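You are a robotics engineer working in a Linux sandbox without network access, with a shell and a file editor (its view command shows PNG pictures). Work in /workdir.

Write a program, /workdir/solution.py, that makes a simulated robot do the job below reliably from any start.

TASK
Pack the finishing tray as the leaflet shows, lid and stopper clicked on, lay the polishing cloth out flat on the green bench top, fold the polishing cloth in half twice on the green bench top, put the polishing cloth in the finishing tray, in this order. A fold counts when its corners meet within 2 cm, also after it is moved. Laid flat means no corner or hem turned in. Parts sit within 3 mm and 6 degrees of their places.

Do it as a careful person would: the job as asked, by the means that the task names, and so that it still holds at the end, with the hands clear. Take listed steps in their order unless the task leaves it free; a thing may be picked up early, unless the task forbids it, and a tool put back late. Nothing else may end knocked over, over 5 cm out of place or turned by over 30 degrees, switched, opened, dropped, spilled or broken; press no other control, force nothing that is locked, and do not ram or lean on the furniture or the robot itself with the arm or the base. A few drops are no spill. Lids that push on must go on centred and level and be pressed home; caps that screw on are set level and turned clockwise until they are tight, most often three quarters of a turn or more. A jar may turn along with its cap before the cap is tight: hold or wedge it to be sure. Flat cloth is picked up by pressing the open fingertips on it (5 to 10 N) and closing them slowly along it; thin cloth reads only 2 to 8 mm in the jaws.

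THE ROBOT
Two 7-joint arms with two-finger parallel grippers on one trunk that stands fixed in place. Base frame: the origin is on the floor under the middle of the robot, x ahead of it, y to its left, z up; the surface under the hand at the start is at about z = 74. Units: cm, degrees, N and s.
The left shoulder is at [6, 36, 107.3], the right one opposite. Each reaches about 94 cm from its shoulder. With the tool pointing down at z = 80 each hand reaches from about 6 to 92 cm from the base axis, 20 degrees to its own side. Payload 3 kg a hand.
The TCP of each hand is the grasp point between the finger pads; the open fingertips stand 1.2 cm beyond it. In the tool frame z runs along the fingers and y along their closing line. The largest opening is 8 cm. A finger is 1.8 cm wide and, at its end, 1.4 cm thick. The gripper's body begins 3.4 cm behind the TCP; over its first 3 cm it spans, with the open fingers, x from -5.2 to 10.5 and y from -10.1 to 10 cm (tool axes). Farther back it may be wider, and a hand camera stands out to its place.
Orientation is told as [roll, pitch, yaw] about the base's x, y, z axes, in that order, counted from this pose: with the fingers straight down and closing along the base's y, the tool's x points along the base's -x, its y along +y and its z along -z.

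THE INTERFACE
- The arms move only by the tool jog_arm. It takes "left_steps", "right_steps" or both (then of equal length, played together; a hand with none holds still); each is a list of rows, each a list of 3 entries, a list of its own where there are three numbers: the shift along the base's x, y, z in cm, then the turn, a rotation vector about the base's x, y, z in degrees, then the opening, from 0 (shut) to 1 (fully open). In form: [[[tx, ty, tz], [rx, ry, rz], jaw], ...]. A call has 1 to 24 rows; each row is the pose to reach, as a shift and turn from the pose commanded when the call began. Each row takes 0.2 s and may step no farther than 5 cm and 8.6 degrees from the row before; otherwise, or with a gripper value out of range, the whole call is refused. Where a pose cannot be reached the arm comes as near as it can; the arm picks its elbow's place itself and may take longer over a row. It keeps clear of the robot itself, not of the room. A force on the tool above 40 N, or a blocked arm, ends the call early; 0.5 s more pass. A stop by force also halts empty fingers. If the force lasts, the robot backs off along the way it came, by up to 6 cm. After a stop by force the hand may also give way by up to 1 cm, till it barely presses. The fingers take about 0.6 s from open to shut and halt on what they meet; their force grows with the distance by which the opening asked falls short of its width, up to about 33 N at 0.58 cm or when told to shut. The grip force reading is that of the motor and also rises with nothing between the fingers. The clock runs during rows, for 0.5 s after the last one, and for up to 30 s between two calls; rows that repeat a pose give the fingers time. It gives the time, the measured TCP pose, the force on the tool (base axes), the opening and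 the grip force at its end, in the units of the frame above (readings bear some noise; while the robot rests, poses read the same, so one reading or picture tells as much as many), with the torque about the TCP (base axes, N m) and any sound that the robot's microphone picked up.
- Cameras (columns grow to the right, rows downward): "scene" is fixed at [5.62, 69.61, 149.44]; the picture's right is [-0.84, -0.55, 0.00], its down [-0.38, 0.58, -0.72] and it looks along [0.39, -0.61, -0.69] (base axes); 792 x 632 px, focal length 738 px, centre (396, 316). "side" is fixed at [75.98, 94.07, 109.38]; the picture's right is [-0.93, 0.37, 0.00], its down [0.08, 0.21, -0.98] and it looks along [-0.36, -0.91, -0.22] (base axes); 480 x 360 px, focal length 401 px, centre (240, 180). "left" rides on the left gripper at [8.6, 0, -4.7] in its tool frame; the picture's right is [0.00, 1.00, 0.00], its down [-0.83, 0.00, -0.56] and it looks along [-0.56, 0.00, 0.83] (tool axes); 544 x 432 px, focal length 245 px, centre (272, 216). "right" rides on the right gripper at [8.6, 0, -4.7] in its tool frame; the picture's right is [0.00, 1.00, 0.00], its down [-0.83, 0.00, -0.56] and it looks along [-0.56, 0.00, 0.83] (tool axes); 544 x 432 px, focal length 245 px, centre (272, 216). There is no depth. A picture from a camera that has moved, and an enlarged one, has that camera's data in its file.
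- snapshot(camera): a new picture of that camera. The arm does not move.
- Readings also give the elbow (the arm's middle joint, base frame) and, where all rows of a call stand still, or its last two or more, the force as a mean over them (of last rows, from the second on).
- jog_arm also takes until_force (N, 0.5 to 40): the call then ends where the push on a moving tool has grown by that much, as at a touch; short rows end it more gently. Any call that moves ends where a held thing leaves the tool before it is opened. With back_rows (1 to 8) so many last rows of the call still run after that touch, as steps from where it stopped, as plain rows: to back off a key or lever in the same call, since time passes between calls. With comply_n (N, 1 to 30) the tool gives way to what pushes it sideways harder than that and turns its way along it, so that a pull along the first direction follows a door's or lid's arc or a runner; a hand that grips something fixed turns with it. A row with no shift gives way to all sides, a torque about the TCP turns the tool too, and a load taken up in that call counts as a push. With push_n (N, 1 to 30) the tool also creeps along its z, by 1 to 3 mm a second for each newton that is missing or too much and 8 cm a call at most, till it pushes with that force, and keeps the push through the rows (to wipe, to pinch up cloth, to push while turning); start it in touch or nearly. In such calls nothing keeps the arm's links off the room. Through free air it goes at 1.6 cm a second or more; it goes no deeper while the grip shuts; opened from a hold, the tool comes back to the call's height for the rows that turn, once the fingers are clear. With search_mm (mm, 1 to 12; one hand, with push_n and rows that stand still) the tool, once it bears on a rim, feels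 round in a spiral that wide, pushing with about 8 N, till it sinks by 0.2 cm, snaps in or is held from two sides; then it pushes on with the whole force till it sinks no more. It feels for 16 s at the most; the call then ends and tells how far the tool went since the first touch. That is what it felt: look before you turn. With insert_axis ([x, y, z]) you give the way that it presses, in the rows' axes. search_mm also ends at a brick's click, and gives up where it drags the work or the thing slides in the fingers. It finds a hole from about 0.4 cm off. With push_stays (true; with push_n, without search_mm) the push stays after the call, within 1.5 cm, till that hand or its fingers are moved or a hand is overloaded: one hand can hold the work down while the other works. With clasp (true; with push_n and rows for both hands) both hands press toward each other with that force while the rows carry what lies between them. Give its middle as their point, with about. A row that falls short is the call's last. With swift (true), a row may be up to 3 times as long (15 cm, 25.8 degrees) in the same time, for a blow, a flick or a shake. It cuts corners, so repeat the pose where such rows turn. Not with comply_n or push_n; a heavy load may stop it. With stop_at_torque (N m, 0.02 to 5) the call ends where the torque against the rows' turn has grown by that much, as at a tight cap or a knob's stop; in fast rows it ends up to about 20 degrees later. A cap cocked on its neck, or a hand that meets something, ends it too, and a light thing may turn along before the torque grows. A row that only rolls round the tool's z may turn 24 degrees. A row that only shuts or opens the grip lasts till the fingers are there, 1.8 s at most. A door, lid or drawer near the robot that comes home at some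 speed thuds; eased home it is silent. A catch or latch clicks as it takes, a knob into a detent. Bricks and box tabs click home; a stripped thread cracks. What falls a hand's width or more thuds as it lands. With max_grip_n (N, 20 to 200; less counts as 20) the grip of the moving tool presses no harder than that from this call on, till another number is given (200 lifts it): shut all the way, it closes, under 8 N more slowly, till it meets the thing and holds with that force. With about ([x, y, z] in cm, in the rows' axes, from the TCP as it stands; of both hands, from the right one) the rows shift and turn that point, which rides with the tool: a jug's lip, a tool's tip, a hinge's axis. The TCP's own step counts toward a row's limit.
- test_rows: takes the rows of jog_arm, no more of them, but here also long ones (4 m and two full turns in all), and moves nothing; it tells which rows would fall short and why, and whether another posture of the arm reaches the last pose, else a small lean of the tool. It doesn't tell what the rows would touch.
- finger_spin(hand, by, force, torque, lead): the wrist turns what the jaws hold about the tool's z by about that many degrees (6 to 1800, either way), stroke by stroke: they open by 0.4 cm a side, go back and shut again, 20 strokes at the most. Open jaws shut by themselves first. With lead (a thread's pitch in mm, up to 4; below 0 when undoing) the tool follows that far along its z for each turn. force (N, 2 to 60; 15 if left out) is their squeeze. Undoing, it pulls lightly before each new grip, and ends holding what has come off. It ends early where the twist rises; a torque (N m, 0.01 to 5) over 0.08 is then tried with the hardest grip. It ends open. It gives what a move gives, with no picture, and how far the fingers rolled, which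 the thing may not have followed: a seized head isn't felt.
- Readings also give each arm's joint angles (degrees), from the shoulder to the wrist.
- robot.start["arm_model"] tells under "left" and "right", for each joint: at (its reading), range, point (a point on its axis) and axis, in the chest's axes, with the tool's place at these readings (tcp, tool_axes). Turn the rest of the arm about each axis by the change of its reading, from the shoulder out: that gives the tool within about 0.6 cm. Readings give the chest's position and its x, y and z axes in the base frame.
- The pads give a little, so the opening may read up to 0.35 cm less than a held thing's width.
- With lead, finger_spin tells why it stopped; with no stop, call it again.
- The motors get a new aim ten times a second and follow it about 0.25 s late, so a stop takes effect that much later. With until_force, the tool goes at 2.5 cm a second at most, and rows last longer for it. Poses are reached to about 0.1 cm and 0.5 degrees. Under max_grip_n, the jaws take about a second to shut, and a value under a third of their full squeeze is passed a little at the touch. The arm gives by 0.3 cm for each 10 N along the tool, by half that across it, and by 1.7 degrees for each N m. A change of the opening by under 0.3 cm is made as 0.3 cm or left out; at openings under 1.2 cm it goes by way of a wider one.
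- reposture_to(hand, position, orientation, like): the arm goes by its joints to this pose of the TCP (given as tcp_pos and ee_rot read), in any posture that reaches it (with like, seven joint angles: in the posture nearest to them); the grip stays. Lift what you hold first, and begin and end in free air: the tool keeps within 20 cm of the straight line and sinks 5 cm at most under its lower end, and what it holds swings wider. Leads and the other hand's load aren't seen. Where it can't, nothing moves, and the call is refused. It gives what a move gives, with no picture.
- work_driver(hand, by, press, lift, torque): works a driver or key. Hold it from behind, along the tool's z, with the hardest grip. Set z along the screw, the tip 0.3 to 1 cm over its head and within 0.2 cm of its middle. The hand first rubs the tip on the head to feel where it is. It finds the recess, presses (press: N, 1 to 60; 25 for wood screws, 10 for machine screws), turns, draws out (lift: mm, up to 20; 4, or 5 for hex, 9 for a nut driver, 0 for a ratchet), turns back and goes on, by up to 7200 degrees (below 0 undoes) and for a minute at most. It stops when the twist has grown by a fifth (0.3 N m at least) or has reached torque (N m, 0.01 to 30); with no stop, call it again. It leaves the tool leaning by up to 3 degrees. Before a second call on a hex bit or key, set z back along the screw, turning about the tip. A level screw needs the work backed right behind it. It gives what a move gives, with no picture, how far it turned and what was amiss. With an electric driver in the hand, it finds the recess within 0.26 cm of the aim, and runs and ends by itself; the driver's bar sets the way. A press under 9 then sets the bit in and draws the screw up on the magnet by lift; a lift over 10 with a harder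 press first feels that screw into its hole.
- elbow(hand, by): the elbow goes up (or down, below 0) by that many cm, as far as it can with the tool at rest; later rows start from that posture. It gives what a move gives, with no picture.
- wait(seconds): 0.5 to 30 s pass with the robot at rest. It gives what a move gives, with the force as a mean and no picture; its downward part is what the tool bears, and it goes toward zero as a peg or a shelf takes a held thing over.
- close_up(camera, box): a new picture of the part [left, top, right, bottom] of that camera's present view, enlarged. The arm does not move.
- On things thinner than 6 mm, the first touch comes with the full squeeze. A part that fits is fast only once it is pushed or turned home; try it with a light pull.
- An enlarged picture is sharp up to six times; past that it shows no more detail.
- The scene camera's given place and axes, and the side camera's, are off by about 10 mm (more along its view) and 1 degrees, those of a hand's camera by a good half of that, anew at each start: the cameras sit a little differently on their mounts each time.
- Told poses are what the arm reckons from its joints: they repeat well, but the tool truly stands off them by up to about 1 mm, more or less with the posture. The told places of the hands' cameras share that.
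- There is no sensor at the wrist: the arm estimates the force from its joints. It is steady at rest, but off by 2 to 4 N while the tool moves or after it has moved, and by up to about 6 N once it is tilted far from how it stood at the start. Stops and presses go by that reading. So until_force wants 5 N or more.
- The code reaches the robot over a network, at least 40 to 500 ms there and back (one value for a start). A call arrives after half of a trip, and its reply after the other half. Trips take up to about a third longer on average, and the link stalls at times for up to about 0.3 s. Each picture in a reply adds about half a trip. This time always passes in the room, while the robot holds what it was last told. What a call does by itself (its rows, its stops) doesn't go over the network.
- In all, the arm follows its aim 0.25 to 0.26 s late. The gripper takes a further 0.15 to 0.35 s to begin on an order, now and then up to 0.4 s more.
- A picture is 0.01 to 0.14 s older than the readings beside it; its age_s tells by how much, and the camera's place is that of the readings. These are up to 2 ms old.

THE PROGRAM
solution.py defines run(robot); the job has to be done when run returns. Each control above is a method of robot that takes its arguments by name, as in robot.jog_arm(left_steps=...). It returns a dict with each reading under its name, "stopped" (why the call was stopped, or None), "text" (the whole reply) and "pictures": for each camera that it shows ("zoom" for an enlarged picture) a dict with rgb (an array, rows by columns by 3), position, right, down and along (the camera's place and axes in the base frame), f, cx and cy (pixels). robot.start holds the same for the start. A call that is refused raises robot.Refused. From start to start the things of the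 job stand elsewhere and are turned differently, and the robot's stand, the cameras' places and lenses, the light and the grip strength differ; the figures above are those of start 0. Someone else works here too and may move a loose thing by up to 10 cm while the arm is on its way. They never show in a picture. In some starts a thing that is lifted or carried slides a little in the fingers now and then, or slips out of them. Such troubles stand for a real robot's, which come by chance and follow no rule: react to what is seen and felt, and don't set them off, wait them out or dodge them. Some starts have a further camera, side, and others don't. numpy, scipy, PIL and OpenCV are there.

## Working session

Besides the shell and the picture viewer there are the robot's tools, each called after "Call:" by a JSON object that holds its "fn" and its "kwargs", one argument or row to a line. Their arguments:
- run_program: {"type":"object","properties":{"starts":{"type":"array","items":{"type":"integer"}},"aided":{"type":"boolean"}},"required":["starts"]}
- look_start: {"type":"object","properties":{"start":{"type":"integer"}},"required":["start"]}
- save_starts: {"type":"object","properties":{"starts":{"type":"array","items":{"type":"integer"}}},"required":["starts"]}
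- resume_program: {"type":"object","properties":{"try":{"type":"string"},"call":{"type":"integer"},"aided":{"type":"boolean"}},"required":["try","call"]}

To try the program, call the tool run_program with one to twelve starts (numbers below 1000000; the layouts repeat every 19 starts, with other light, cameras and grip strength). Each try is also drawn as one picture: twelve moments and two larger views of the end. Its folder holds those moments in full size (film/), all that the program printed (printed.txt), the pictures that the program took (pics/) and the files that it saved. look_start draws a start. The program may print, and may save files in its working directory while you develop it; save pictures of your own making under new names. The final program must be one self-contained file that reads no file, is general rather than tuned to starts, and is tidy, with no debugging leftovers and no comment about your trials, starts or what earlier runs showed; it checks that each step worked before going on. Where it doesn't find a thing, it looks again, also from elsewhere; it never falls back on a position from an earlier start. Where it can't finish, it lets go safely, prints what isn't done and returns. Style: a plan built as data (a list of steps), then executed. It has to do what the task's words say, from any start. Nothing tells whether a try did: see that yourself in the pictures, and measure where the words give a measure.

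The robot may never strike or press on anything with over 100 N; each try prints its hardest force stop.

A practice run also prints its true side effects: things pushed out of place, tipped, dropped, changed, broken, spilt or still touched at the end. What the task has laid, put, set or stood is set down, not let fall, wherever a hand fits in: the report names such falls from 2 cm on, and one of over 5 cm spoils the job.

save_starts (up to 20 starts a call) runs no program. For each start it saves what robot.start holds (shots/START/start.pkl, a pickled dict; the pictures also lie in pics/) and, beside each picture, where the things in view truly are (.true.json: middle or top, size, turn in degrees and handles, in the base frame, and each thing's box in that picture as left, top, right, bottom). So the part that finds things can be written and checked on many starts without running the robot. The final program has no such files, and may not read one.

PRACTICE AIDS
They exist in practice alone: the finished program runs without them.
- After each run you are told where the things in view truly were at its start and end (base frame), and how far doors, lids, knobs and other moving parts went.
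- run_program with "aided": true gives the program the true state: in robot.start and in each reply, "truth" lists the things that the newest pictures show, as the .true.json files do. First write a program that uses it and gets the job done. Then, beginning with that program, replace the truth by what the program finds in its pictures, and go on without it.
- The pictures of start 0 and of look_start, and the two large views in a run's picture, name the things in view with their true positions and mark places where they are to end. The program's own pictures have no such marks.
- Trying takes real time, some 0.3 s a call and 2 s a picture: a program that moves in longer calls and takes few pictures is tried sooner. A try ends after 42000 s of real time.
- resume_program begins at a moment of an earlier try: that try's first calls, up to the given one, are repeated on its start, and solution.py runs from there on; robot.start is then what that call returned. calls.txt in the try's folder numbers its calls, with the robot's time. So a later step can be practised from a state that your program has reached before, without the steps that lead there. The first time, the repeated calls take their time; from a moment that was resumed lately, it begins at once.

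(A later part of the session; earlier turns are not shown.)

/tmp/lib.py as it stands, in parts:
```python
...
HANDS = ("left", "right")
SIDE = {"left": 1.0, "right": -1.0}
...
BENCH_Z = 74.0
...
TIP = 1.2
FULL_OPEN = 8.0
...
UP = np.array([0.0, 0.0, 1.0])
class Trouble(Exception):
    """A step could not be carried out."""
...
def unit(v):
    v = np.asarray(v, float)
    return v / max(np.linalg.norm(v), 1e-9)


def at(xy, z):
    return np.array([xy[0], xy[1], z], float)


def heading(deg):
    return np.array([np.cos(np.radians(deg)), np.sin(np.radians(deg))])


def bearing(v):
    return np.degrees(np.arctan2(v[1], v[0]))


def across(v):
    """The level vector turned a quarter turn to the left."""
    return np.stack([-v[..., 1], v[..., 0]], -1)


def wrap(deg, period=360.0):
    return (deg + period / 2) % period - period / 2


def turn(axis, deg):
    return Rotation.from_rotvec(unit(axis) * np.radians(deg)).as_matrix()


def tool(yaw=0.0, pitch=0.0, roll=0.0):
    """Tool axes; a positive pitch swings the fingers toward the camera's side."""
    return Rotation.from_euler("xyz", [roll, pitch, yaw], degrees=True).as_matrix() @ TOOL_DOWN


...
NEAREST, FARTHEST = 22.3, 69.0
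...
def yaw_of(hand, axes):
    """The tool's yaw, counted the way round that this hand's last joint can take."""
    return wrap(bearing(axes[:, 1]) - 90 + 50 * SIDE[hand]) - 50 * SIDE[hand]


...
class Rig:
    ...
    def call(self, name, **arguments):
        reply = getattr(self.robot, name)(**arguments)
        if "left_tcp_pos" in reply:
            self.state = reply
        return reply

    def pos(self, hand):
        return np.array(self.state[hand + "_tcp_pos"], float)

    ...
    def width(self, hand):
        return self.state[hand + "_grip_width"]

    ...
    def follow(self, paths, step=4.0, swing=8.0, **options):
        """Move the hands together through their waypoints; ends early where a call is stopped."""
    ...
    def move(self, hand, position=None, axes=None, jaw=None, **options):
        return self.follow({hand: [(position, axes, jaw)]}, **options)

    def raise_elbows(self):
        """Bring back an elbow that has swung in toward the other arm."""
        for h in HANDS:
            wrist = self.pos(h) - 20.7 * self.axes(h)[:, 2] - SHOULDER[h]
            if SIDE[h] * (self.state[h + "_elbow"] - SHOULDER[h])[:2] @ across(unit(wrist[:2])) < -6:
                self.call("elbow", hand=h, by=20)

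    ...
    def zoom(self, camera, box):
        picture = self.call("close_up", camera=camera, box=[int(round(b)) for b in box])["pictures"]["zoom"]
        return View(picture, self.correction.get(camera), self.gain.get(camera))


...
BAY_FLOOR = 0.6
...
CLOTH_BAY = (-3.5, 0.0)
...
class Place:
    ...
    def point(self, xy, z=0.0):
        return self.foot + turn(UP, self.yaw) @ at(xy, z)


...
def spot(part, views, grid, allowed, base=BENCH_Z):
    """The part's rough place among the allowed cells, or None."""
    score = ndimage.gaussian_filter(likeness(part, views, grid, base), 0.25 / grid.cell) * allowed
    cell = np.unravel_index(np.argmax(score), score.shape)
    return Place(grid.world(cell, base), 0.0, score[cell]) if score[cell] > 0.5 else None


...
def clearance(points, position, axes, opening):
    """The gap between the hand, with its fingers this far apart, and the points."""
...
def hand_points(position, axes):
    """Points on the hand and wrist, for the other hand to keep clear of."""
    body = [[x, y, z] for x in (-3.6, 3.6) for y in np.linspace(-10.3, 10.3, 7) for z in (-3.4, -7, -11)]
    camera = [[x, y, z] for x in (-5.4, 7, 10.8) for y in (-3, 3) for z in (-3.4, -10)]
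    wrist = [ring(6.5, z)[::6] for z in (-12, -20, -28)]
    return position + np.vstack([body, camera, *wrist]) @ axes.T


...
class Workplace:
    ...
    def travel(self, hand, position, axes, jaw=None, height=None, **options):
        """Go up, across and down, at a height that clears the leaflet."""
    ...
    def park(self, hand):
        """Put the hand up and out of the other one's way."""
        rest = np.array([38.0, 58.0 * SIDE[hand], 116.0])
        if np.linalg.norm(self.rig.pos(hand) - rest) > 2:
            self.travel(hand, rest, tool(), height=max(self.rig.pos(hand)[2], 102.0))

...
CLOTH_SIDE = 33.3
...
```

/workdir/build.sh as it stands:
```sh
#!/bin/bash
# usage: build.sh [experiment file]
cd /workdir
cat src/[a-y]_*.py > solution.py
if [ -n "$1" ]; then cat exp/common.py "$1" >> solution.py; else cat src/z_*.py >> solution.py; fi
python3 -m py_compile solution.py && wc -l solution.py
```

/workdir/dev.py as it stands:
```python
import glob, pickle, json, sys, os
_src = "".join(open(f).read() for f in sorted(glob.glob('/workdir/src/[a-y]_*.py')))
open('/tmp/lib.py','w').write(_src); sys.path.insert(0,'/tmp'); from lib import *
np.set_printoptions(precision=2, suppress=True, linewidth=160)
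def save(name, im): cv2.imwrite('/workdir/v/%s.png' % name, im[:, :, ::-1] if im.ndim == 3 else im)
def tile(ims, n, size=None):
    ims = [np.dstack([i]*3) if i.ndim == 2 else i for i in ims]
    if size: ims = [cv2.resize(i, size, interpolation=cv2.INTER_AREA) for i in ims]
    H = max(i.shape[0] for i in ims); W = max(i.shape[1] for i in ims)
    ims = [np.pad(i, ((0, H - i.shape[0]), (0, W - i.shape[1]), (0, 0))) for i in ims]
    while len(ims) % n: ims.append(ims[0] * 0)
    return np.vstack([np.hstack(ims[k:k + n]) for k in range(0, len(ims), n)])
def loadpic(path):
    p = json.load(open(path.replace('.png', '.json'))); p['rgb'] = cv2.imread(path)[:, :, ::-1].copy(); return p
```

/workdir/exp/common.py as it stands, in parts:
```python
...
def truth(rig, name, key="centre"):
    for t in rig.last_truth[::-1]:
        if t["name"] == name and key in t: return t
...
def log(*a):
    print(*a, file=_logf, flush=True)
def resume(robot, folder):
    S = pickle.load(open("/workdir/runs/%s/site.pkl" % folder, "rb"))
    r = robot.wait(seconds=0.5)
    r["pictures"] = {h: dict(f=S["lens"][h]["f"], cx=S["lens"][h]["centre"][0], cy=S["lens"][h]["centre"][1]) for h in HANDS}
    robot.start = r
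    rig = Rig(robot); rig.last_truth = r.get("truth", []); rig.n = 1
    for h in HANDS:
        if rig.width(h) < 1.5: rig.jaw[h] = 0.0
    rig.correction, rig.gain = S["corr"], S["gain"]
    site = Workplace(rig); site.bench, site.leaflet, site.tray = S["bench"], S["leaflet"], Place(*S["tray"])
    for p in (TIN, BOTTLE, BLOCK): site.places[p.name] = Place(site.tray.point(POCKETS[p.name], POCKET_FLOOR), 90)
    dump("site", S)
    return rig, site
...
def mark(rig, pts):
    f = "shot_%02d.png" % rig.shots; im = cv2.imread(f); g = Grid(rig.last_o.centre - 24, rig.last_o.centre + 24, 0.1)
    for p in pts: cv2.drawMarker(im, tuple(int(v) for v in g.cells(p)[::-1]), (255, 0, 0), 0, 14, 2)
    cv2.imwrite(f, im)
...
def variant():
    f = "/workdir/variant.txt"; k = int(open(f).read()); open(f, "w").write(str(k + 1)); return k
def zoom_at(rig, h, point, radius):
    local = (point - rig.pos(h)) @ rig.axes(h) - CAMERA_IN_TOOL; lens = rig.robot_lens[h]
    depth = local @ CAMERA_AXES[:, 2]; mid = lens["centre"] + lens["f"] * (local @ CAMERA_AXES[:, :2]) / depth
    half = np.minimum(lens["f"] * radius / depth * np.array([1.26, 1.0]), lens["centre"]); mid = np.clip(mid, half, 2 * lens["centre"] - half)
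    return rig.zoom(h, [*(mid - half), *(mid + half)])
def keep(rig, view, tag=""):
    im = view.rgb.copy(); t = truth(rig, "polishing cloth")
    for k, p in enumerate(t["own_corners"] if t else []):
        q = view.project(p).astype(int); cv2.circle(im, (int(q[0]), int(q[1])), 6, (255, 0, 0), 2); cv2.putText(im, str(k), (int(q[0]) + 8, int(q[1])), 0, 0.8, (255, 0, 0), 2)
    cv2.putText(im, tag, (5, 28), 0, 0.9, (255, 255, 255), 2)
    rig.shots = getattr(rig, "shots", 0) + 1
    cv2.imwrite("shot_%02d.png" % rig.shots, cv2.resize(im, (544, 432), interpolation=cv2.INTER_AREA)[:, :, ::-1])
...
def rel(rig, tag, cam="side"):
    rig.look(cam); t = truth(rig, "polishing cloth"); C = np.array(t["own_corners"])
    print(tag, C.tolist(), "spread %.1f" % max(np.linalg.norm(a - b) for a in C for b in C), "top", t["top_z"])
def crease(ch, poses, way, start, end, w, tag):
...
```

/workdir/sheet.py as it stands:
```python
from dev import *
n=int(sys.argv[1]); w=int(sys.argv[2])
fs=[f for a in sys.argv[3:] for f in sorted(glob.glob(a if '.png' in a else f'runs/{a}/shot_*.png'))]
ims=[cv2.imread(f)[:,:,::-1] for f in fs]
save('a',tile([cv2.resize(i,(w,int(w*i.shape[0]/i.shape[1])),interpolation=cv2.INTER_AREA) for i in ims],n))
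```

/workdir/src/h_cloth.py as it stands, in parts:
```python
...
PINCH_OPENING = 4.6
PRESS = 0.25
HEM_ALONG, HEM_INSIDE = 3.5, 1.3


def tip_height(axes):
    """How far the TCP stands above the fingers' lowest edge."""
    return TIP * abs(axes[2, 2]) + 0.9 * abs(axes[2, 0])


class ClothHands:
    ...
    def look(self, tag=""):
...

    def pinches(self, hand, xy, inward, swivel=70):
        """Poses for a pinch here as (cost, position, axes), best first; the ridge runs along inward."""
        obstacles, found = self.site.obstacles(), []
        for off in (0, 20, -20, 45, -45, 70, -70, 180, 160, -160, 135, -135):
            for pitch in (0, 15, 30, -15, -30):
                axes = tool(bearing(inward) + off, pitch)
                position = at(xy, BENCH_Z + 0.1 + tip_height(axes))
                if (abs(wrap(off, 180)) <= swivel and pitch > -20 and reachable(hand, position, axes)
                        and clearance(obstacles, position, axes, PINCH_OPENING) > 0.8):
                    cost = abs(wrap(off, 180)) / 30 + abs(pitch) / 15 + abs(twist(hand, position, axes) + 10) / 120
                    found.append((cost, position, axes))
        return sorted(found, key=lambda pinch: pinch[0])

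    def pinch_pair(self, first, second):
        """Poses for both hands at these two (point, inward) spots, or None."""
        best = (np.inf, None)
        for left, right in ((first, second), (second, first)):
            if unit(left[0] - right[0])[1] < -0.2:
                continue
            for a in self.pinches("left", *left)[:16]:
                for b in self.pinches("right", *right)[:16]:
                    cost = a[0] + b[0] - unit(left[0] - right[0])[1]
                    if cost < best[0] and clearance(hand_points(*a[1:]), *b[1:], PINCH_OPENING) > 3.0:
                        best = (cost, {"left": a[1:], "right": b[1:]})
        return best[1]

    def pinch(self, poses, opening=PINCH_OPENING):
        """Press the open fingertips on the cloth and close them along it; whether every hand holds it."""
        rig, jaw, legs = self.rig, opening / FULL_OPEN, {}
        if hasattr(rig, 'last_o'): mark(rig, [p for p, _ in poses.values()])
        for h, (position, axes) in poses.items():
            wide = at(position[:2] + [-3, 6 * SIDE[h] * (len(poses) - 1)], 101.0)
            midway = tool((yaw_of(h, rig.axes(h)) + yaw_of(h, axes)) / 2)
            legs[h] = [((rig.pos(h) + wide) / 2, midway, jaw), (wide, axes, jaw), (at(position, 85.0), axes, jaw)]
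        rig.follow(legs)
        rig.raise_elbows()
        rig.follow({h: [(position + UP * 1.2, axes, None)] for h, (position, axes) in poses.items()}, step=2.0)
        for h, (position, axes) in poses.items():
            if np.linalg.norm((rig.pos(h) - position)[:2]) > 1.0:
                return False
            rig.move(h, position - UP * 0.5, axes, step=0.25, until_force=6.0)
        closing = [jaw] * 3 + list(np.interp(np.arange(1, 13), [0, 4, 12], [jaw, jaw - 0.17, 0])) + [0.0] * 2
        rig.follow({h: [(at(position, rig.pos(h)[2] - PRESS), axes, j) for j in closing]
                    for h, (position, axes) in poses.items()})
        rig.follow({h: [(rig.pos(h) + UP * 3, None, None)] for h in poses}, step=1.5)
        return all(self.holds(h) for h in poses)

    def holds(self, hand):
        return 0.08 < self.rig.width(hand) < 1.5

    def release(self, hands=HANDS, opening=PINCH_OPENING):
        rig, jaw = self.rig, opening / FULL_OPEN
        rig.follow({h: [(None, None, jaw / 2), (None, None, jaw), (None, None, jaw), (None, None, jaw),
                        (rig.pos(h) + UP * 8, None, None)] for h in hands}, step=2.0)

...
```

View /workdir/v/a.png

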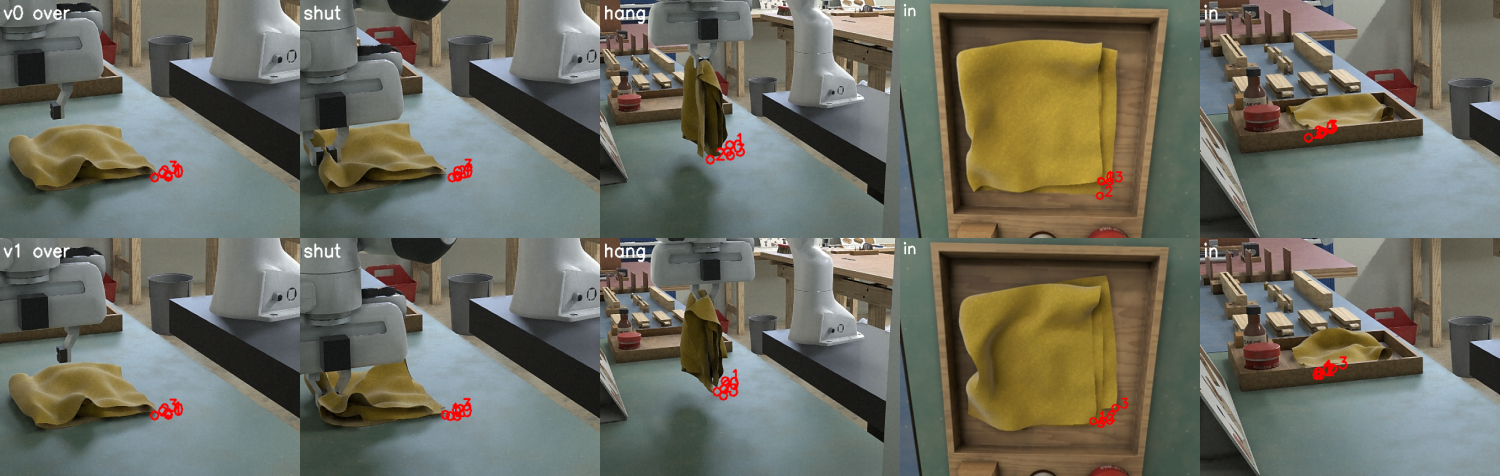

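```bash
cd /workdir; cat >> src/g_sheet.py <<'EOF'

    def quad(self):
        """The four points of the edge that enclose the most: near right, far right, far left, near left."""
        picks = [int(np.argmax(self.edge @ heading(a))) for a in (225, 315, 45, 135)]
        for k in list(range(4)) * 3:
            before, after = self.edge[picks[k - 1]], self.edge[picks[(k + 1) % 4]]
            picks[k] = int(np.argmax(self.edge @ across(before - after)))
        first = int(np.argmax((self.edge[picks] - self.centre) @ heading(225)))
        return self.edge[np.roll(picks, -first)]

    def rim(self, start, way):
        """Where the edge crosses the ray from this point inside."""
        offsets = self.edge - start
        return self.edge[np.argmin(np.abs(offsets @ across(way)) + 100 * (offsets @ way < 0))]
EOF
cat > src/i_fold.py <<'EOF'


# ---------------------------------------------------------------- folding the cloth

class Folder(ClothHands):
    """Smooths the laid cloth, folds it along lifted creases and draws it into the tray."""

    def stretch(self, corners, goals):
        """Press a fingertip on each of two corners and draw them to their goals."""
        rig, middle = self.rig, np.mean(corners, 0)
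        inward = unit(self.where - middle)
        spots = [(c + 1.3 * inward + 1.5 * unit(middle - c), inward, 20) for c in corners]
        poses = self.pinch_pair(*spots, opening=0.0)
        if poses is None or not self.touch(poses, 0.0):
            return False
        paths = {}
        for h, (position, axes) in poses.items():
            k = int(np.argmin([np.linalg.norm(spot[0] - position[:2]) for spot in spots]))
            low = rig.pos(h)[2] - 0.12
            paths[h] = [(at(position, low), axes, None), (at(position[:2] + goals[k] - corners[k], low), None, None)]
        rig.follow(paths, step=0.4)
        rig.follow({h: [(rig.pos(h) + UP * 6, None, None)] for h in HANDS}, step=1.5)
        return True

    def crease(self, outline, ends, way, landing, topple):
        """Pinch a ridge between two points of the edge, lift it, and lay both halves down behind it."""
        rig, line = self.rig, unit(ends[1] - ends[0])
        spots = [(outline.rim(np.mean(ends, 0), out) - CREASE_INSIDE * out, -out, 0) for out in (-line, line)]
        poses = self.pinch_pair(*spots, opening=CREASE_OPENING)
        if poses is None:
            raise Trouble("the cloth's hems are out of reach")
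        held = self.pinch(poses, CREASE_OPENING); rel(rig, "held %s" % [rig.width(h) for h in poses])
        centre, spin = (poses["left"][0] + poses["right"][0]) / 2, turn(UP, wrap(bearing(way) + 90 - bearing(line), 180))
        def path(profile, jaw=None):
            return {h: [(at(landing - back * way, position[2] + height) + spin @ at(position - centre, 0), spin @ axes, jaw)
                        for back, height in profile] for h, (position, axes) in poses.items()}
        rig.follow({h: [(position + UP * 8, None, None)] + path([(DRAG, 15.5)])[h] for h, (position, _) in poses.items()}, step=2.0)
        rel(rig, "hang"); keep(rig, rig.zoom("side", [120, 110, 340, 285]), "hang") if "side" in rig.cams else None
        rig.follow(path([(DRAG - 3, 12), (DRAG - 7, 8.5), (DRAG - 11, 4.5), (DRAG - 15, 1.5), (0, 0.8)]), step=2.0)
        rel(rig, "end")
        rig.follow(path([(-1.5, 0.8)] * 3, 3.0 / FULL_OPEN), step=0.4)
        rig.follow(path([(-1.5 - topple, 0.8), (-1.5 - topple, 8)]), step=1.0)
        self.where = landing - 7 * way

    def fold_once(self, outline):
        corners = outline.quad()
        self.crease(outline, [corners[[0, 3]].mean(0), corners[[1, 2]].mean(0)], np.array([0.0, -1.0]),
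                    self.middle - [0, 7], 3.5)

    def fold_again(self, outline):
        corners = outline.quad()
        self.crease(outline, [corners[[0, 1]].mean(0), corners[[2, 3]].mean(0)], np.array([1.0, 0.0]),
                    np.array([self.back - 11.5, self.middle[1]]), 0.0)
EOF
python3 - <<'EOF'
s=open('/workdir/src/h_cloth.py').read()
s=s.replace("PRESS = 0.25\n","PRESS = 0.25\nCREASE_OPENING, CREASE_INSIDE, DRAG = 8.0, 1.3, 21.0\n")
s=s.replace("def pinches(self, hand, xy, inward, swivel=70):","def pinches(self, hand, xy, inward, swivel=70, opening=PINCH_OPENING):")
s=s.replace("clearance(obstacles, position, axes, PINCH_OPENING) > 0.8):","clearance(obstacles, position, axes, opening) > 0.8):")
s=s.replace("def pinch_pair(self, first, second):","def pinch_pair(self, first, second, opening=PINCH_OPENING):")
s=s.replace('self.pinches("left", *left)[:16]','self.pinches("left", *left, opening=opening)[:16]').replace('self.pinches("right", *right)[:16]','self.pinches("right", *right, opening=opening)[:16]')
s=s.replace("clearance(hand_points(*a[1:]), *b[1:], PINCH_OPENING) > 3.0","clearance(hand_points(*a[1:]), *b[1:], opening) > (3.0 if opening < 6 else -1 + 0 * cost)")
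old=s[s.index("    def pinch(self, poses"):s.index("    def holds")]
new='''    def touch(self, poses, opening):
        """Set the fingertips down on the cloth; whether they got to their places."""
        rig, jaw, legs = self.rig, opening / FULL_OPEN, {}
        if hasattr(rig, 'last_o'): mark(rig, [p for p, _ in poses.values()]); log("poses", [(h, np.round(p, 1), round(yaw_of(h, a)), np.round(a[:, 2], 2)) for h, (p, a) in poses.items()])
        for h, (position, axes) in poses.items():
            wide = at(position[:2] + [-3, 6 * SIDE[h] * (len(poses) - 1)], 101.0)
            midway = tool((yaw_of(h, rig.axes(h)) + yaw_of(h, axes)) / 2)
            legs[h] = [((rig.pos(h) + wide) / 2, midway, jaw), (wide, axes, jaw), (at(position, 85.0), axes, jaw)]
        rig.follow(legs)
        rig.raise_elbows()
        rig.follow({h: [(position + UP * 1.2, axes, None)] for h, (position, axes) in poses.items()}, step=2.0)
        for h, (position, axes) in poses.items():
            if np.linalg.norm((rig.pos(h) - position)[:2]) > 1.0:
                return False
            rig.move(h, position - UP * 0.5, axes, step=0.25, until_force=6.0)
        return True

    def pinch(self, poses, opening=PINCH_OPENING):
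        """Press the open fingertips on the cloth and close them along it; whether every hand holds it."""
        rig, jaw = self.rig, opening / FULL_OPEN
        if not self.touch(poses, opening):
            return False
        closing = [jaw] * 3 + list(np.interp(np.arange(1, 13), [0, 4, 12], [jaw, jaw - 0.17, 0])) + [0.0] * 2
        rig.follow({h: [(at(position, rig.pos(h)[2] - PRESS), axes, j) for j in closing]
                    for h, (position, axes) in poses.items()})
        rig.follow({h: [(rig.pos(h) + UP * 3, None, None)] for h in poses}, step=1.5)
        return all(self.holds(h) for h in poses)

'''
s=s.replace(old,new)
open('/workdir/src/h_cloth.py','w').write(s)
s=open('/workdir/exp/common.py').read()
s=s.replace('    rig.correction, rig.gain = S["corr"], S["gain"]\n','    rig.correction, rig.gain = S["corr"], S["gain"]; rig.cams = ["side"]\n')
open('/workdir/exp/common.py','w').write(s)
EOF
cat > exp/c12.py <<'EOF'
def run(robot):
    rig, site = resume(robot, "006_start0")
    ch = Folder(site); ch.where = np.array([45., 0])
    o = ch.look("before"); C = o.quad(); print(np.round(C, 1).tolist())
    n = across(unit(C[0] - C[3])); t = unit(C[0] - C[3])
    print(ch.stretch([C[1], C[2]], [C[0] + 33.3 * n + 0.5 * t, C[3] + 33.3 * n - 0.5 * t]))
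    o = ch.look("stretched"); rel(rig, "flat"); print(np.round(o.quad(), 1).tolist(), rig.n)
    ch.fold_once(o)
    o = ch.look("fold1"); rel(rig, "fold1"); print(np.round(o.quad(), 1).tolist(), rig.n)
    ch.fold_again(o)
    o = ch.look("fold2"); rel(rig, "fold2"); print(np.round(o.quad(), 1).tolist(), rig.n)
EOF
./build.sh exp/c12.py
```

```text
1520 solution.py
```

Call:
{"fn": "resume_program", "kwargs": {
  "try": "026_start0",
  "call": 295,
  "aided": true
}}

```text
start 0: the program ran to its end; ended at 658 s after 68 calls; force stops 0; side effects: none; picture: runs/031_start0/film.png
truly, at the start (base frame, cm): wax tin middle [37.1, 35.8, 76.0], turned -122.0 degrees; teak oil bottle middle [62.5, 32.5, 78.1], turned 125.0 degrees; cork rubbing block middle [49.5, 9.6, 75.8], turned -16.0 degrees; wax tin lid middle [39.0, 20.8, 74.6], turned 173.0 degrees; bottle stopper middle [46.8, 15.8, 75.2], turned 102.0 degrees; polishing cloth middle [69.9, 19.3, 75.8], its own corners [[64.9, 27.5, 74.2], [57.7, 20.6, 74.1], [79.7, 15.6, 74.1], [72.0, 25.3, 74.1]], 27% lying open; green bench top top [58.5, -10.0, 74.0], turned -90.0 degrees; finishing tray top [43.5, -43.0, 74.6], turned -90.0 degrees; leaflet middle [74.0, -16.7, 87.3], turned -91.0 degrees; finishing tray middle [47.0, -43.0, 75.4], turned -90.0 degrees
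truly, at the end (base frame, cm): wax tin middle [58.2, -36.0, 77.2], turned -143.0 degrees; teak oil bottle middle [58.2, -43.7, 79.3], turned 150.0 degrees; cork rubbing block middle [58.0, -51.2, 77.0], turned 88.0 degrees; wax tin lid middle [58.2, -36.0, 79.1], turned 152.0 degrees; bottle stopper middle [58.2, -43.7, 83.5], turned -1.0 degrees; polishing cloth middle [48.5, -1.0, 74.5], its own corners [[40.0, 5.4, 74.1], [40.0, 7.1, 74.1], [42.5, 7.9, 74.1], [41.1, 1.8, 74.1]], 27% lying open; green bench top top [58.5, -10.0, 74.0], turned -90.0 degrees; finishing tray top [43.5, -43.1, 74.6], turned -91.0 degrees
[[29.3, -17.3], [61.2, -14.6], [61.3, 12.6], [29.1, 15.3]]
True
flat [[29.4, -16.7, 74.2], [29.0, 15.9, 74.1], [62.4, 16.5, 74.1], [62.8, -17.1, 74.1]] spread 47.2 top 74.6
[[30.0, -16.6], [62.4, -16.9], [62.0, 16.0], [29.3, 15.6]] 23
held [0.2, 0.28] [[29.1, -12.7, 74.2], [28.6, 12.1, 74.1], [61.9, 13.6, 74.1], [62.7, -13.0, 74.1]] spread 42.3 top 78.5
hang [[29.2, 13.8, 76.5], [28.6, 15.1, 76.5], [61.5, 12.8, 74.4], [62.5, 11.6, 76.2]] spread 34.1 top 91.1
end [[29.5, 5.6, 74.1], [28.7, 6.1, 74.1], [62.1, 7.6, 74.1], [62.6, 2.5, 74.1]] spread 34.1 top 76.6
fold1 [[27.8, 1.2, 74.1], [27.1, 1.6, 73.7], [59.6, 8.7, 74.1], [61.2, 3.9, 74.2]] spread 34.2 top 76.5
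[[30.1, -11.6], [62.8, -8.1], [59.1, 8.3], [27.5, 1.4]] 46
held [0.28, 0.32] [[31.4, 2.0, 74.1], [30.9, 2.5, 74.1], [55.6, 8.3, 74.1], [57.8, 4.7, 74.1]] spread 27.0 top 80.2
hang [[31.0, 4.7, 76.2], [30.4, 6.0, 76.5], [33.7, 7.8, 76.3], [31.8, 3.2, 74.4]] spread 5.3 top 92.8
end [[39.8, 5.3, 74.1], [39.6, 6.9, 74.1], [42.1, 7.8, 74.1], [40.9, 1.7, 74.1]] spread 6.2 top 78.3
fold2 [[40.0, 5.4, 74.1], [40.0, 7.1, 74.1], [42.5, 7.9, 74.1], [41.1, 1.8, 74.1]] spread 6.3 top 77.1
[[42.5, -10.0], [55.1, -8.5], [56.9, 7.8], [40.3, 6.8]] 68
```

```bash
cd /workdir; grep -E "poses|reach|held|blocked" runs/031_start0/log.txt | cut -c1-260 | head;  python3 sheet.py 3 400 031_start0
```

```text
poses [('left', array([60. , 11.2, 75.3]), 0, array([ 0.,  0., -1.])), ('right', array([ 59.9, -13.1,  75.3]), 0, array([ 0.,  0., -1.]))]
#10 elbow t=559 (1s) l [59.89, 11.16, 84.96] [0, 0, 0] w0.00 F[-0.6, 0.9, -0.3] e-7  {'left hand out of reach, a': 'row 1'}
poses [('left', array([61. , -0.4, 75.3]), 0, array([ 0.,  0., -1.])), ('right', array([30.5, -0.5, 75.3]), 0, array([ 0.,  0., -1.]))]
#25 elbow t=581 (1s) l [60.95, -0.35, 85.07] [0, 0, 0] w7.96 F[0.8, -0.3, -0.2] e-7  {'left hand out of reach, a': 'row 1'}
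poses [('left', array([43.5,  4.2, 75.3]), -78, array([ 0.,  0., -1.])), ('right', array([46.3, -8.6, 75.3]), 102, array([ 0.,  0., -1.]))]
```

View /workdir/v/a.png

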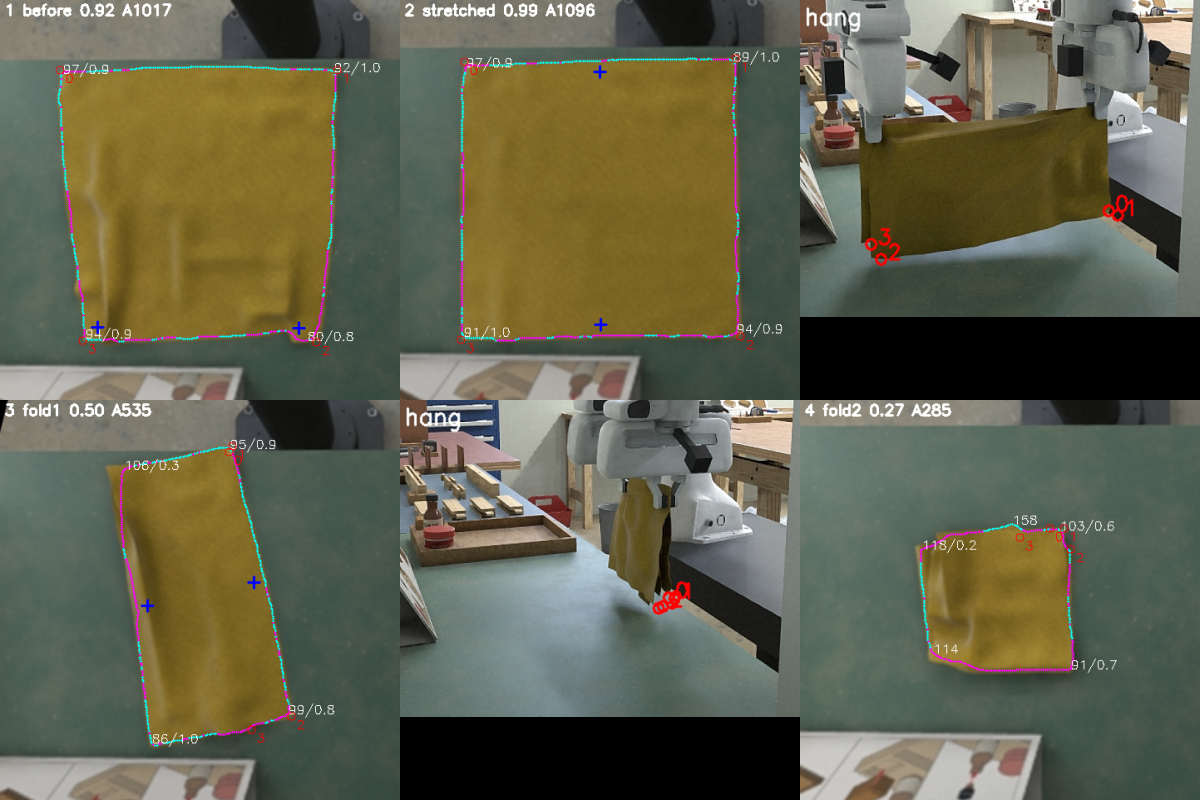

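```bash
cd /workdir; echo 0 > variant.txt; cat > exp/c13.py <<'EOF'
def run(robot):
    k = variant()
    press = [0.25, 0.42][k]
    rig, site = resume(robot, "006_start0")
    ch = Folder(site); ch.where = np.array([45., 0])
    poses = {"left": (np.array([61., -0.35, 75.3]), tool(0)), "right": (np.array([30.5, -0.45, 75.3]), tool(0))}
    C0 = corners(rig, cam="right")
    ch.touch(poses, 8.0)
    def show(tag):
        rig.look("side"); C = np.array(truth(rig, "polishing cloth")["own_corners"]); s = rig.state
        print(tag, np.round((C - C0)[:, 1], 1), truth(rig, "polishing cloth")["top_z"], *["| %.2f z%.2f r%.1f F%.1f T%.2f" % (rig.width(h), rig.pos(h)[2], s[h + "_ee_rot"][0], s[h + "_wrist_force"][2], s[h + "_torque"][0]) for h in HANDS])
    show("touch")
    rig.follow({h: [(at(p, rig.pos(h)[2] - press), a, 1.0)] * 2 for h, (p, a) in poses.items()}); show("press")
    for w in (7.6, 7.2, 6.4, 5, 3, 1.5, 0):
        rig.call("jog_arm", **{h + "_steps": [[[0, 0, 0], [0, 0, 0], w / 8]] * 2 for h in HANDS}); show(w)
        if w in (7.2, 5, 1.5): keep(rig, zoom_at(rig, "right", rig.pos("right"), 5), "near %s" % w)
EOF
./build.sh exp/c13.py
```

```text
1525 solution.py
```

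Call:
{"fn": "resume_program", "kwargs": {
  "try": "031_start0",
  "call": 318,
  "aided": true
}}

```text
start 0: the program ran to its end; ended at 605 s after 27 calls; force stops 0; side effects: polishing cloth is still touched; picture: runs/032_start0/film.png
truly, at the start (base frame, cm): wax tin middle [37.1, 35.8, 76.0], turned -122.0 degrees; teak oil bottle middle [62.5, 32.5, 78.1], turned 125.0 degrees; cork rubbing block middle [49.5, 9.6, 75.8], turned -16.0 degrees; wax tin lid middle [39.0, 20.8, 74.6], turned 173.0 degrees; bottle stopper middle [46.8, 15.8, 75.2], turned 102.0 degrees; polishing cloth middle [69.9, 19.3, 75.8], its own corners [[64.9, 27.5, 74.2], [57.7, 20.6, 74.1], [79.7, 15.6, 74.1], [72.0, 25.3, 74.1]], 27% lying open; green bench top top [58.5, -10.0, 74.0], turned -90.0 degrees; finishing tray top [43.5, -43.0, 74.6], turned -90.0 degrees; leaflet middle [74.0, -16.7, 87.3], turned -91.0 degrees; finishing tray middle [47.0, -43.0, 75.4], turned -90.0 degrees
truly, at the end (base frame, cm): wax tin middle [58.2, -36.0, 77.2], turned -143.0 degrees; wax tin lid middle [58.2, -36.0, 79.1], turned 152.0 degrees; polishing cloth middle [46.0, -0.4, 74.3], its own corners [[29.2, -13.0, 74.2], [29.1, 12.2, 74.1], [62.7, 12.6, 74.1], [62.9, -13.4, 74.1]], 79% lying open; green bench top top [58.5, -10.0, 74.0], turned -90.0 degrees; finishing tray top [43.5, -43.1, 74.6], turned -91.0 degrees; leaflet middle [74.0, -16.7, 87.3], turned -91.0 degrees; finishing tray middle [47.0, -43.2, 75.4], turned -91.0 degrees
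touch [0. 0. 0. 0.] 74.6 | 7.96 z75.37 r-0.2 F0.5 T0.15 | 8.00 z75.37 r0.0 F2.9 T0.09
press [0. 0. 0. 0.] 74.6 | 7.96 z75.35 r-0.1 F3.4 T0.22 | 8.00 z75.36 r0.0 F8.5 T-0.02
7.6 [ 0.1 -0.2 -0.3  0.2] 74.7 | 7.48 z75.35 r0.0 F3.6 T-0.01 | 7.52 z75.36 r0.0 F8.2 T0.14
7.2 [ 0.2 -0.4 -0.4  0.5] 75.1 | 6.96 z75.35 r0.0 F3.8 T0.02 | 7.04 z75.35 r0.0 F18.9 T-0.35
6.4 [ 0.6 -0.7 -0.8  0.8] 75.5 | 6.36 z75.35 r0.0 F3.7 T0.00 | 6.32 z75.35 r-0.1 F13.3 T0.21
5 [ 1.4 -1.5 -1.5  1.5] 76.1 | 5.04 z75.35 r-0.1 F3.7 T0.06 | 5.04 z75.38 r0.0 F9.0 T0.14
3 [ 2.3 -2.5 -2.5  2.4] 76.5 | 2.88 z75.35 r-0.1 F3.4 T0.02 | 2.84 z75.38 r-0.1 F8.6 T0.09
1.5 [ 3.2 -3.2 -3.3  3.3] 76.2 | 1.48 z75.35 r-0.1 F3.7 T0.02 | 1.28 z75.38 r-0.1 F9.3 T0.06
0 [ 3.7 -3.7 -3.9  3.7] 75.9 | 0.20 z75.36 r0.0 F3.4 T-0.06 | 0.28 z75.38 r0.1 F10.0 T0.02
```

Call:
{"fn": "resume_program", "kwargs": {
  "try": "031_start0",
  "call": 318,
  "aided": true
}}

```text
start 0: the program ran to its end; ended at 606 s after 27 calls; force stops 0; side effects: polishing cloth is still touched; picture: runs/033_start0/film.png
truly, at the start (base frame, cm): wax tin middle [37.1, 35.8, 76.0], turned -122.0 degrees; teak oil bottle middle [62.5, 32.5, 78.1], turned 125.0 degrees; cork rubbing block middle [49.5, 9.6, 75.8], turned -16.0 degrees; wax tin lid middle [39.0, 20.8, 74.6], turned 173.0 degrees; bottle stopper middle [46.8, 15.8, 75.2], turned 102.0 degrees; polishing cloth middle [69.9, 19.3, 75.8], its own corners [[64.9, 27.5, 74.2], [57.7, 20.6, 74.1], [79.7, 15.6, 74.1], [72.0, 25.3, 74.1]], 27% lying open; green bench top top [58.5, -10.0, 74.0], turned -90.0 degrees; finishing tray top [43.5, -43.0, 74.6], turned -90.0 degrees; leaflet middle [74.0, -16.7, 87.3], turned -91.0 degrees; finishing tray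 middle [47.0, -43.0, 75.4], turned -90.0 degrees
truly, at the end (base frame, cm): wax tin middle [58.2, -36.0, 77.2], turned -143.0 degrees; wax tin lid middle [58.2, -36.0, 79.1], turned 152.0 degrees; polishing cloth middle [45.9, -0.5, 74.3], its own corners [[29.1, -13.0, 74.2], [29.0, 12.3, 74.1], [62.7, 12.4, 74.1], [62.8, -13.5, 74.1]], 79% lying open; green bench top top [58.5, -10.0, 74.0], turned -90.0 degrees; finishing tray top [43.5, -43.1, 74.6], turned -91.0 degrees; leaflet middle [74.0, -16.7, 87.3], turned -91.0 degrees; finishing tray middle [47.0, -43.2, 75.4], turned -91.0 degrees
touch [0. 0. 0. 0.] 74.6 | 7.96 z75.38 r-0.2 F0.0 T0.20 | 8.00 z75.38 r0.0 F1.5 T0.14
press [ 0.   0.  -0.1  0. ] 74.6 | 7.96 z75.35 r-0.1 F7.5 T0.31 | 8.00 z75.39 r-0.1 F5.6 T0.12
7.6 [ 0.1 -0.2 -0.4  0.2] 74.8 | 7.40 z75.34 r0.0 F6.8 T0.08 | 7.64 z75.39 r-0.1 F4.7 T0.21
7.2 [ 0.3 -0.4 -0.5  0.2] 75.2 | 7.12 z75.35 r0.0 F6.0 T0.09 | 7.04 z75.38 r0.0 F11.1 T0.06
6.4 [ 0.7 -0.8 -0.9  0.8] 75.4 | 6.40 z75.35 r-0.1 F6.7 T0.13 | 6.40 z75.39 r-0.1 F5.6 T0.06
5 [ 1.3 -1.4 -1.7  1.4] 76.0 | 4.80 z75.35 r-0.2 F6.1 T0.14 | 5.00 z75.38 r0.0 F16.8 T-0.07
3 [ 2.4 -2.5 -2.6  2.4] 76.2 | 2.88 z75.35 r-0.1 F6.3 T0.06 | 2.80 z75.38 r0.0 F14.3 T0.04
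1.5 [ 3.3 -3.3 -3.4  3.2] 75.8 | 1.52 z75.35 r-0.2 F6.3 T0.01 | 1.52 z75.38 r0.0 F11.1 T-0.01
0 [ 3.7 -3.6 -4.1  3.6] 75.9 | 0.20 z75.35 r-0.3 F5.9 T0.01 | 0.24 z75.38 r0.0 F12.6 T0.00
```

```bash
cd /workdir; python3 sheet.py 3 400 032_start0 033_start0
```

```text
(no output)
```

View /workdir/v/a.png

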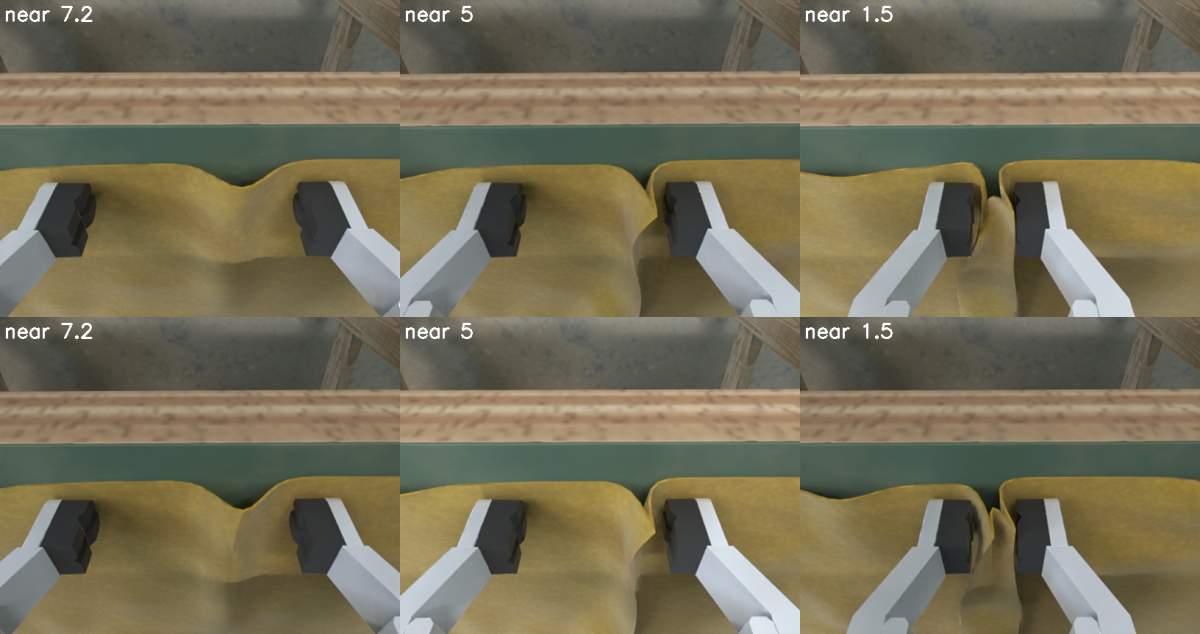

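```bash
cd /workdir; python3 - <<'EOF'
s=open('/workdir/src/i_fold.py').read()
s=s[:s.index("    def crease(")]+'''    def leaned(self, hand, position, axes, line):
        """The axes, leaned about this line as far as the arm's reach needs."""
        leans = [turn(line, a) @ axes for a in (0, 10, -10, 20, -20, 30, -30, 40, -40)]
        return next((a for a in leans if stretch(hand, position, a) > NEAREST + 1.5), axes)

    def crease(self, outline, ends, way, landing, opening, pitch):
        """Pinch a ridge between the left and the right hand's end, lift it, and lay both halves down behind it."""
        rig, line, poses = self.rig, unit(ends[0] - ends[1]), {}
        for h in HANDS:
            axes = tool(bearing(-SIDE[h] * line), pitch)
            spot = outline.rim(np.mean(ends, 0), SIDE[h] * line) - CREASE_INSIDE * SIDE[h] * line
            poses[h] = (at(spot, BENCH_Z + 0.1 + tip_height(axes)), axes)
        held = self.pinch(poses, opening); rel(rig, "held %s" % [rig.width(h) for h in poses])
        centre, spin = (poses["left"][0] + poses["right"][0]) / 2, turn(UP, wrap(bearing(way) + 90 - bearing(line), 180))
        hang = CLOTH_SIDE / 2 - opening / 2

        def path(profile, jaw=None):
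            legs = {h: [at(landing - back * way, position[2] + height) + spin @ at(position - centre, 0)
                        for back, height in profile] for h, (position, _) in poses.items()}
            return {h: [(p, self.leaned(h, p, spin @ poses[h][1], at(across(way), 0)), jaw) for p in legs[h]] for h in HANDS}

        rig.follow({h: [(poses[h][0] + UP * (hang - 2), None, None)] + path([(DRAG, hang + 2)])[h] for h in HANDS}, step=2.0)
        rig.call("wait", seconds=1.0)
        rel(rig, "hang"); keep(rig, rig.zoom("side", [120, 110, 340, 285]), "hang") if "side" in rig.cams else None
        rig.follow(path([(DRAG - 2, hang + 0.5), (DRAG - 12, hang - 3.5), (DRAG - 18, hang / 2 - 1), (2, 1.2), (0, 0.6)]), step=1.6)
        rel(rig, "end")
        rig.follow(path([(-1.2, 0.6)] * 3, 2.6 / FULL_OPEN), step=0.4)
        rig.follow(path([(-1.2, 9)]), step=1.5)
        self.where = landing - 7 * way

    def fold_once(self, outline, opening):
        corners, bay = outline.quad(), self.site.tray.point(CLOTH_BAY)
        self.crease(outline, [corners[[2, 3]].mean(0), corners[[0, 1]].mean(0)], np.array([1.0, 0.0]),
                    np.array([bay[0] + 6.5, self.middle[1]]), opening, 0.0)

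    def fold_again(self, outline, opening):
        corners, bay = outline.quad(), self.site.tray.point(CLOTH_BAY)
        self.crease(outline, [corners[[1, 2]].mean(0), corners[[0, 3]].mean(0)], np.array([0.0, -1.0]),
                    np.array([bay[0], self.middle[1] - 12]), opening, -15.0)

    def stow(self, outline, inside=1.5, z=0.9, w=7.0):
        rig, site, way = self.rig, self.site, np.array([0.0, -1.0])
        site.park("left")
        bay = site.tray.point(CLOTH_BAY, BAY_FLOOR + TIP)
        grip = at(outline.rim(outline.centre, way) - inside * way, BENCH_Z + TIP + z)
        site.travel("right", grip + UP * 5, tool(), w / FULL_OPEN)
        rig.move("right", grip, step=1.0)
        rig.follow({"right": [(None, None, j) for j in list(np.linspace(w / 8, 0, 10)[1:]) + [0, 0]]})
        rel(rig, "shut %.2f" % rig.width("right")); keep(rig, rig.zoom("side", [120, 130, 300, 272]), "shut")
        rig.follow({"right": [(grip + [0, -2, 1], None, None), (bay + [0, 16, 4.5], None, None), (bay + [0, 6, 4.0], None, None)]}, step=1.5)
        rel(rig, "rim", "right"); keep(rig, rig.zoom("side", [120, 130, 300, 272]), "rim")
        rig.follow({"right": [(bay + [0, -4, 2.5], None, None), (bay + [0, -6.5, 1.0], None, None)]}, step=1.5)
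        self.release(["right"], opening=3.0)
        rig.move("right", bay + [3, 0, 20], tool(0, 20), 1.0)
        keep(rig, zoom_at(rig, "right", bay, 13), "in"); rel(rig, "in", "right")
'''
open('/workdir/src/i_fold.py','w').write(s)
s=open('/workdir/src/h_cloth.py').read()
s=s.replace("PRESS = 0.25\n","PRESS = 0.38\n").replace("8.0, 1.3, 21.0","8.0, 1.3, 27.0")
open('/workdir/src/h_cloth.py','w').write(s)
s=open('/workdir/exp/common.py').read()
s=s.replace('''    print(tag, C.tolist(), "spread %.1f" % max(np.linalg.norm(a - b) for a in C for b in C), "top", t["top_z"])''','''    D = sorted(np.linalg.norm(a - b) for i, a in enumerate(C) for b in C[:i])
    print(tag, " ".join("%.1f,%.1f,%.1f" % (c[0], c[1], c[2] - 74) for c in C), "| pairs %.1f %.1f" % tuple(D[:2]) if D[-1] > 15 else "| spread %.1f" % D[-1], "top %.1f" % (t["top_z"] - 74))''')
open('/workdir/exp/common.py','w').write(s)
EOF
echo 0 > variant.txt; cat > exp/c12.py <<'EOF'
def run(robot):
    k = variant(); w1, w2 = [(4.3, 7.0), (6.5, 8.0)][k]
    rig, site = resume(robot, "006_start0")
    ch = Folder(site); ch.where = np.array([45., 0])
    o = ch.look("before")
    ch.fold_once(o, w1)
    o = ch.look("fold1"); rel(rig, "fold1 #%d" % rig.n)
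    ch.fold_again(o, w2)
    o = ch.look("fold2"); rel(rig, "fold2 #%d" % rig.n)
    ch.stow(o)
EOF
./build.sh exp/c12.py
```

```text
1546 solution.py
```

Call:
{"fn": "resume_program", "kwargs": {
  "try": "031_start0",
  "call": 318,
  "aided": true
}}

```text
start 0: the program ran to its end; ended at 703 s after 72 calls; force stops 0; side effects: none; picture: runs/034_start0/film.png
truly, at the start (base frame, cm): wax tin middle [37.1, 35.8, 76.0], turned -122.0 degrees; teak oil bottle middle [62.5, 32.5, 78.1], turned 125.0 degrees; cork rubbing block middle [49.5, 9.6, 75.8], turned -16.0 degrees; wax tin lid middle [39.0, 20.8, 74.6], turned 173.0 degrees; bottle stopper middle [46.8, 15.8, 75.2], turned 102.0 degrees; polishing cloth middle [69.9, 19.3, 75.8], its own corners [[64.9, 27.5, 74.2], [57.7, 20.6, 74.1], [79.7, 15.6, 74.1], [72.0, 25.3, 74.1]], 27% lying open; green bench top top [58.5, -10.0, 74.0], turned -90.0 degrees; finishing tray top [43.5, -43.0, 74.6], turned -90.0 degrees; leaflet middle [74.0, -16.7, 87.3], turned -91.0 degrees; finishing tray middle [47.0, -43.0, 75.4], turned -90.0 degrees
truly, at the end (base frame, cm): wax tin middle [58.2, -36.0, 77.2], turned -143.0 degrees; teak oil bottle middle [58.2, -43.7, 79.3], turned 150.0 degrees; cork rubbing block middle [58.0, -51.2, 77.0], turned 88.0 degrees; wax tin lid middle [58.2, -36.0, 79.1], turned 152.0 degrees; bottle stopper middle [58.2, -43.7, 83.5], turned -1.0 degrees; polishing cloth middle [43.4, -42.9, 74.9], its own corners [[35.6, -34.5, 74.7], [35.6, -36.3, 74.8], [36.1, -34.2, 75.0], [35.7, -34.4, 74.7]], 25% lying open; green bench top top [58.5, -10.0, 74.0], turned -90.0 degrees; finishing tray top [43.5, -43.1, 74.6], turned -91.0 degrees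; finishing tray middle [47.0, -43.2, 75.4], turned -91.0 degrees; double groove rail middle [49.0, -75.5, 75.1], turned 0.0 degrees; single groove rail middle [42.0, -75.5, 75.1], turned 0.0 degrees; double groove rail middle [56.0, -75.5, 75.1], turned 0.0 degrees; leaflet middle [74.0, -16.7, 87.3], turned -91.0 degrees; single groove rail middle [35.0, -75.5, 75.1], turned 0.0 degrees
held [0.2, 0.2] 31.5,-16.8,0.3 31.2,16.1,0.1 60.1,16.5,0.1 60.6,-17.0,0.1 | pairs 28.9 29.1 top 4.3
hang 20.2,-16.2,2.0 22.1,16.8,2.2 22.9,17.0,1.5 23.0,-16.4,1.4 | pairs 1.1 2.9 top 18.2
end 35.1,-16.2,0.4 35.0,16.8,0.2 35.0,17.0,0.1 35.1,-16.8,0.1 | pairs 0.2 0.7 top 2.2
fold1 #31 35.1,-16.2,0.4 35.2,16.8,0.2 35.2,17.0,0.1 35.2,-16.8,0.1 | pairs 0.2 0.7 top 0.8
held [0.28, 0.64] 35.2,-12.2,0.3 35.0,12.7,0.2 34.9,12.9,0.1 35.2,-12.7,0.1 | pairs 0.2 0.5 top 5.7
hang 35.1,13.8,2.4 35.5,15.8,1.8 36.2,15.9,0.4 35.2,14.7,1.7 | spread 3.1 top 18.0
end 34.8,0.1,0.1 35.5,1.5,0.1 36.1,2.7,0.3 35.2,1.2,0.1 | spread 2.9 top 3.6
fold2 #57 34.7,-0.6,0.1 35.4,0.6,0.1 35.9,1.9,0.3 35.0,0.4,0.1 | spread 2.8 top 2.6
shut 0.24 34.7,-0.6,0.1 35.6,0.0,0.2 35.9,1.8,0.3 35.0,0.4,0.1 | spread 2.7 top 3.0
rim 35.3,-23.5,0.1 35.9,-24.3,0.3 36.2,-22.4,0.3 35.7,-22.7,0.1 | spread 1.9 top 6.4
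in 35.6,-34.5,0.7 35.6,-36.3,0.8 36.1,-34.2,1.0 35.7,-34.4,0.7 | spread 2.2 top 3.5
```

```bash
cd /workdir; grep -E "poses|reach|held|blocked" runs/034_start0/log.txt | cut -c1-260 | head;  python3 sheet.py 4 330 034_start0
```

```text
poses [('left', array([45.7, 14.6, 75.3]), -89, array([ 0.,  0., -1.])), ('right', array([ 46.1, -15.6,  75.3]), 91, array([ 0.,  0., -1.]))]
poses [('left', array([50.2,  0.1, 75.5]), -180, array([-0.26, -0.  , -0.97])), ('right', array([36.4,  0. , 75.5]), 0, array([ 0.26,  0.  , -0.97]))]
```

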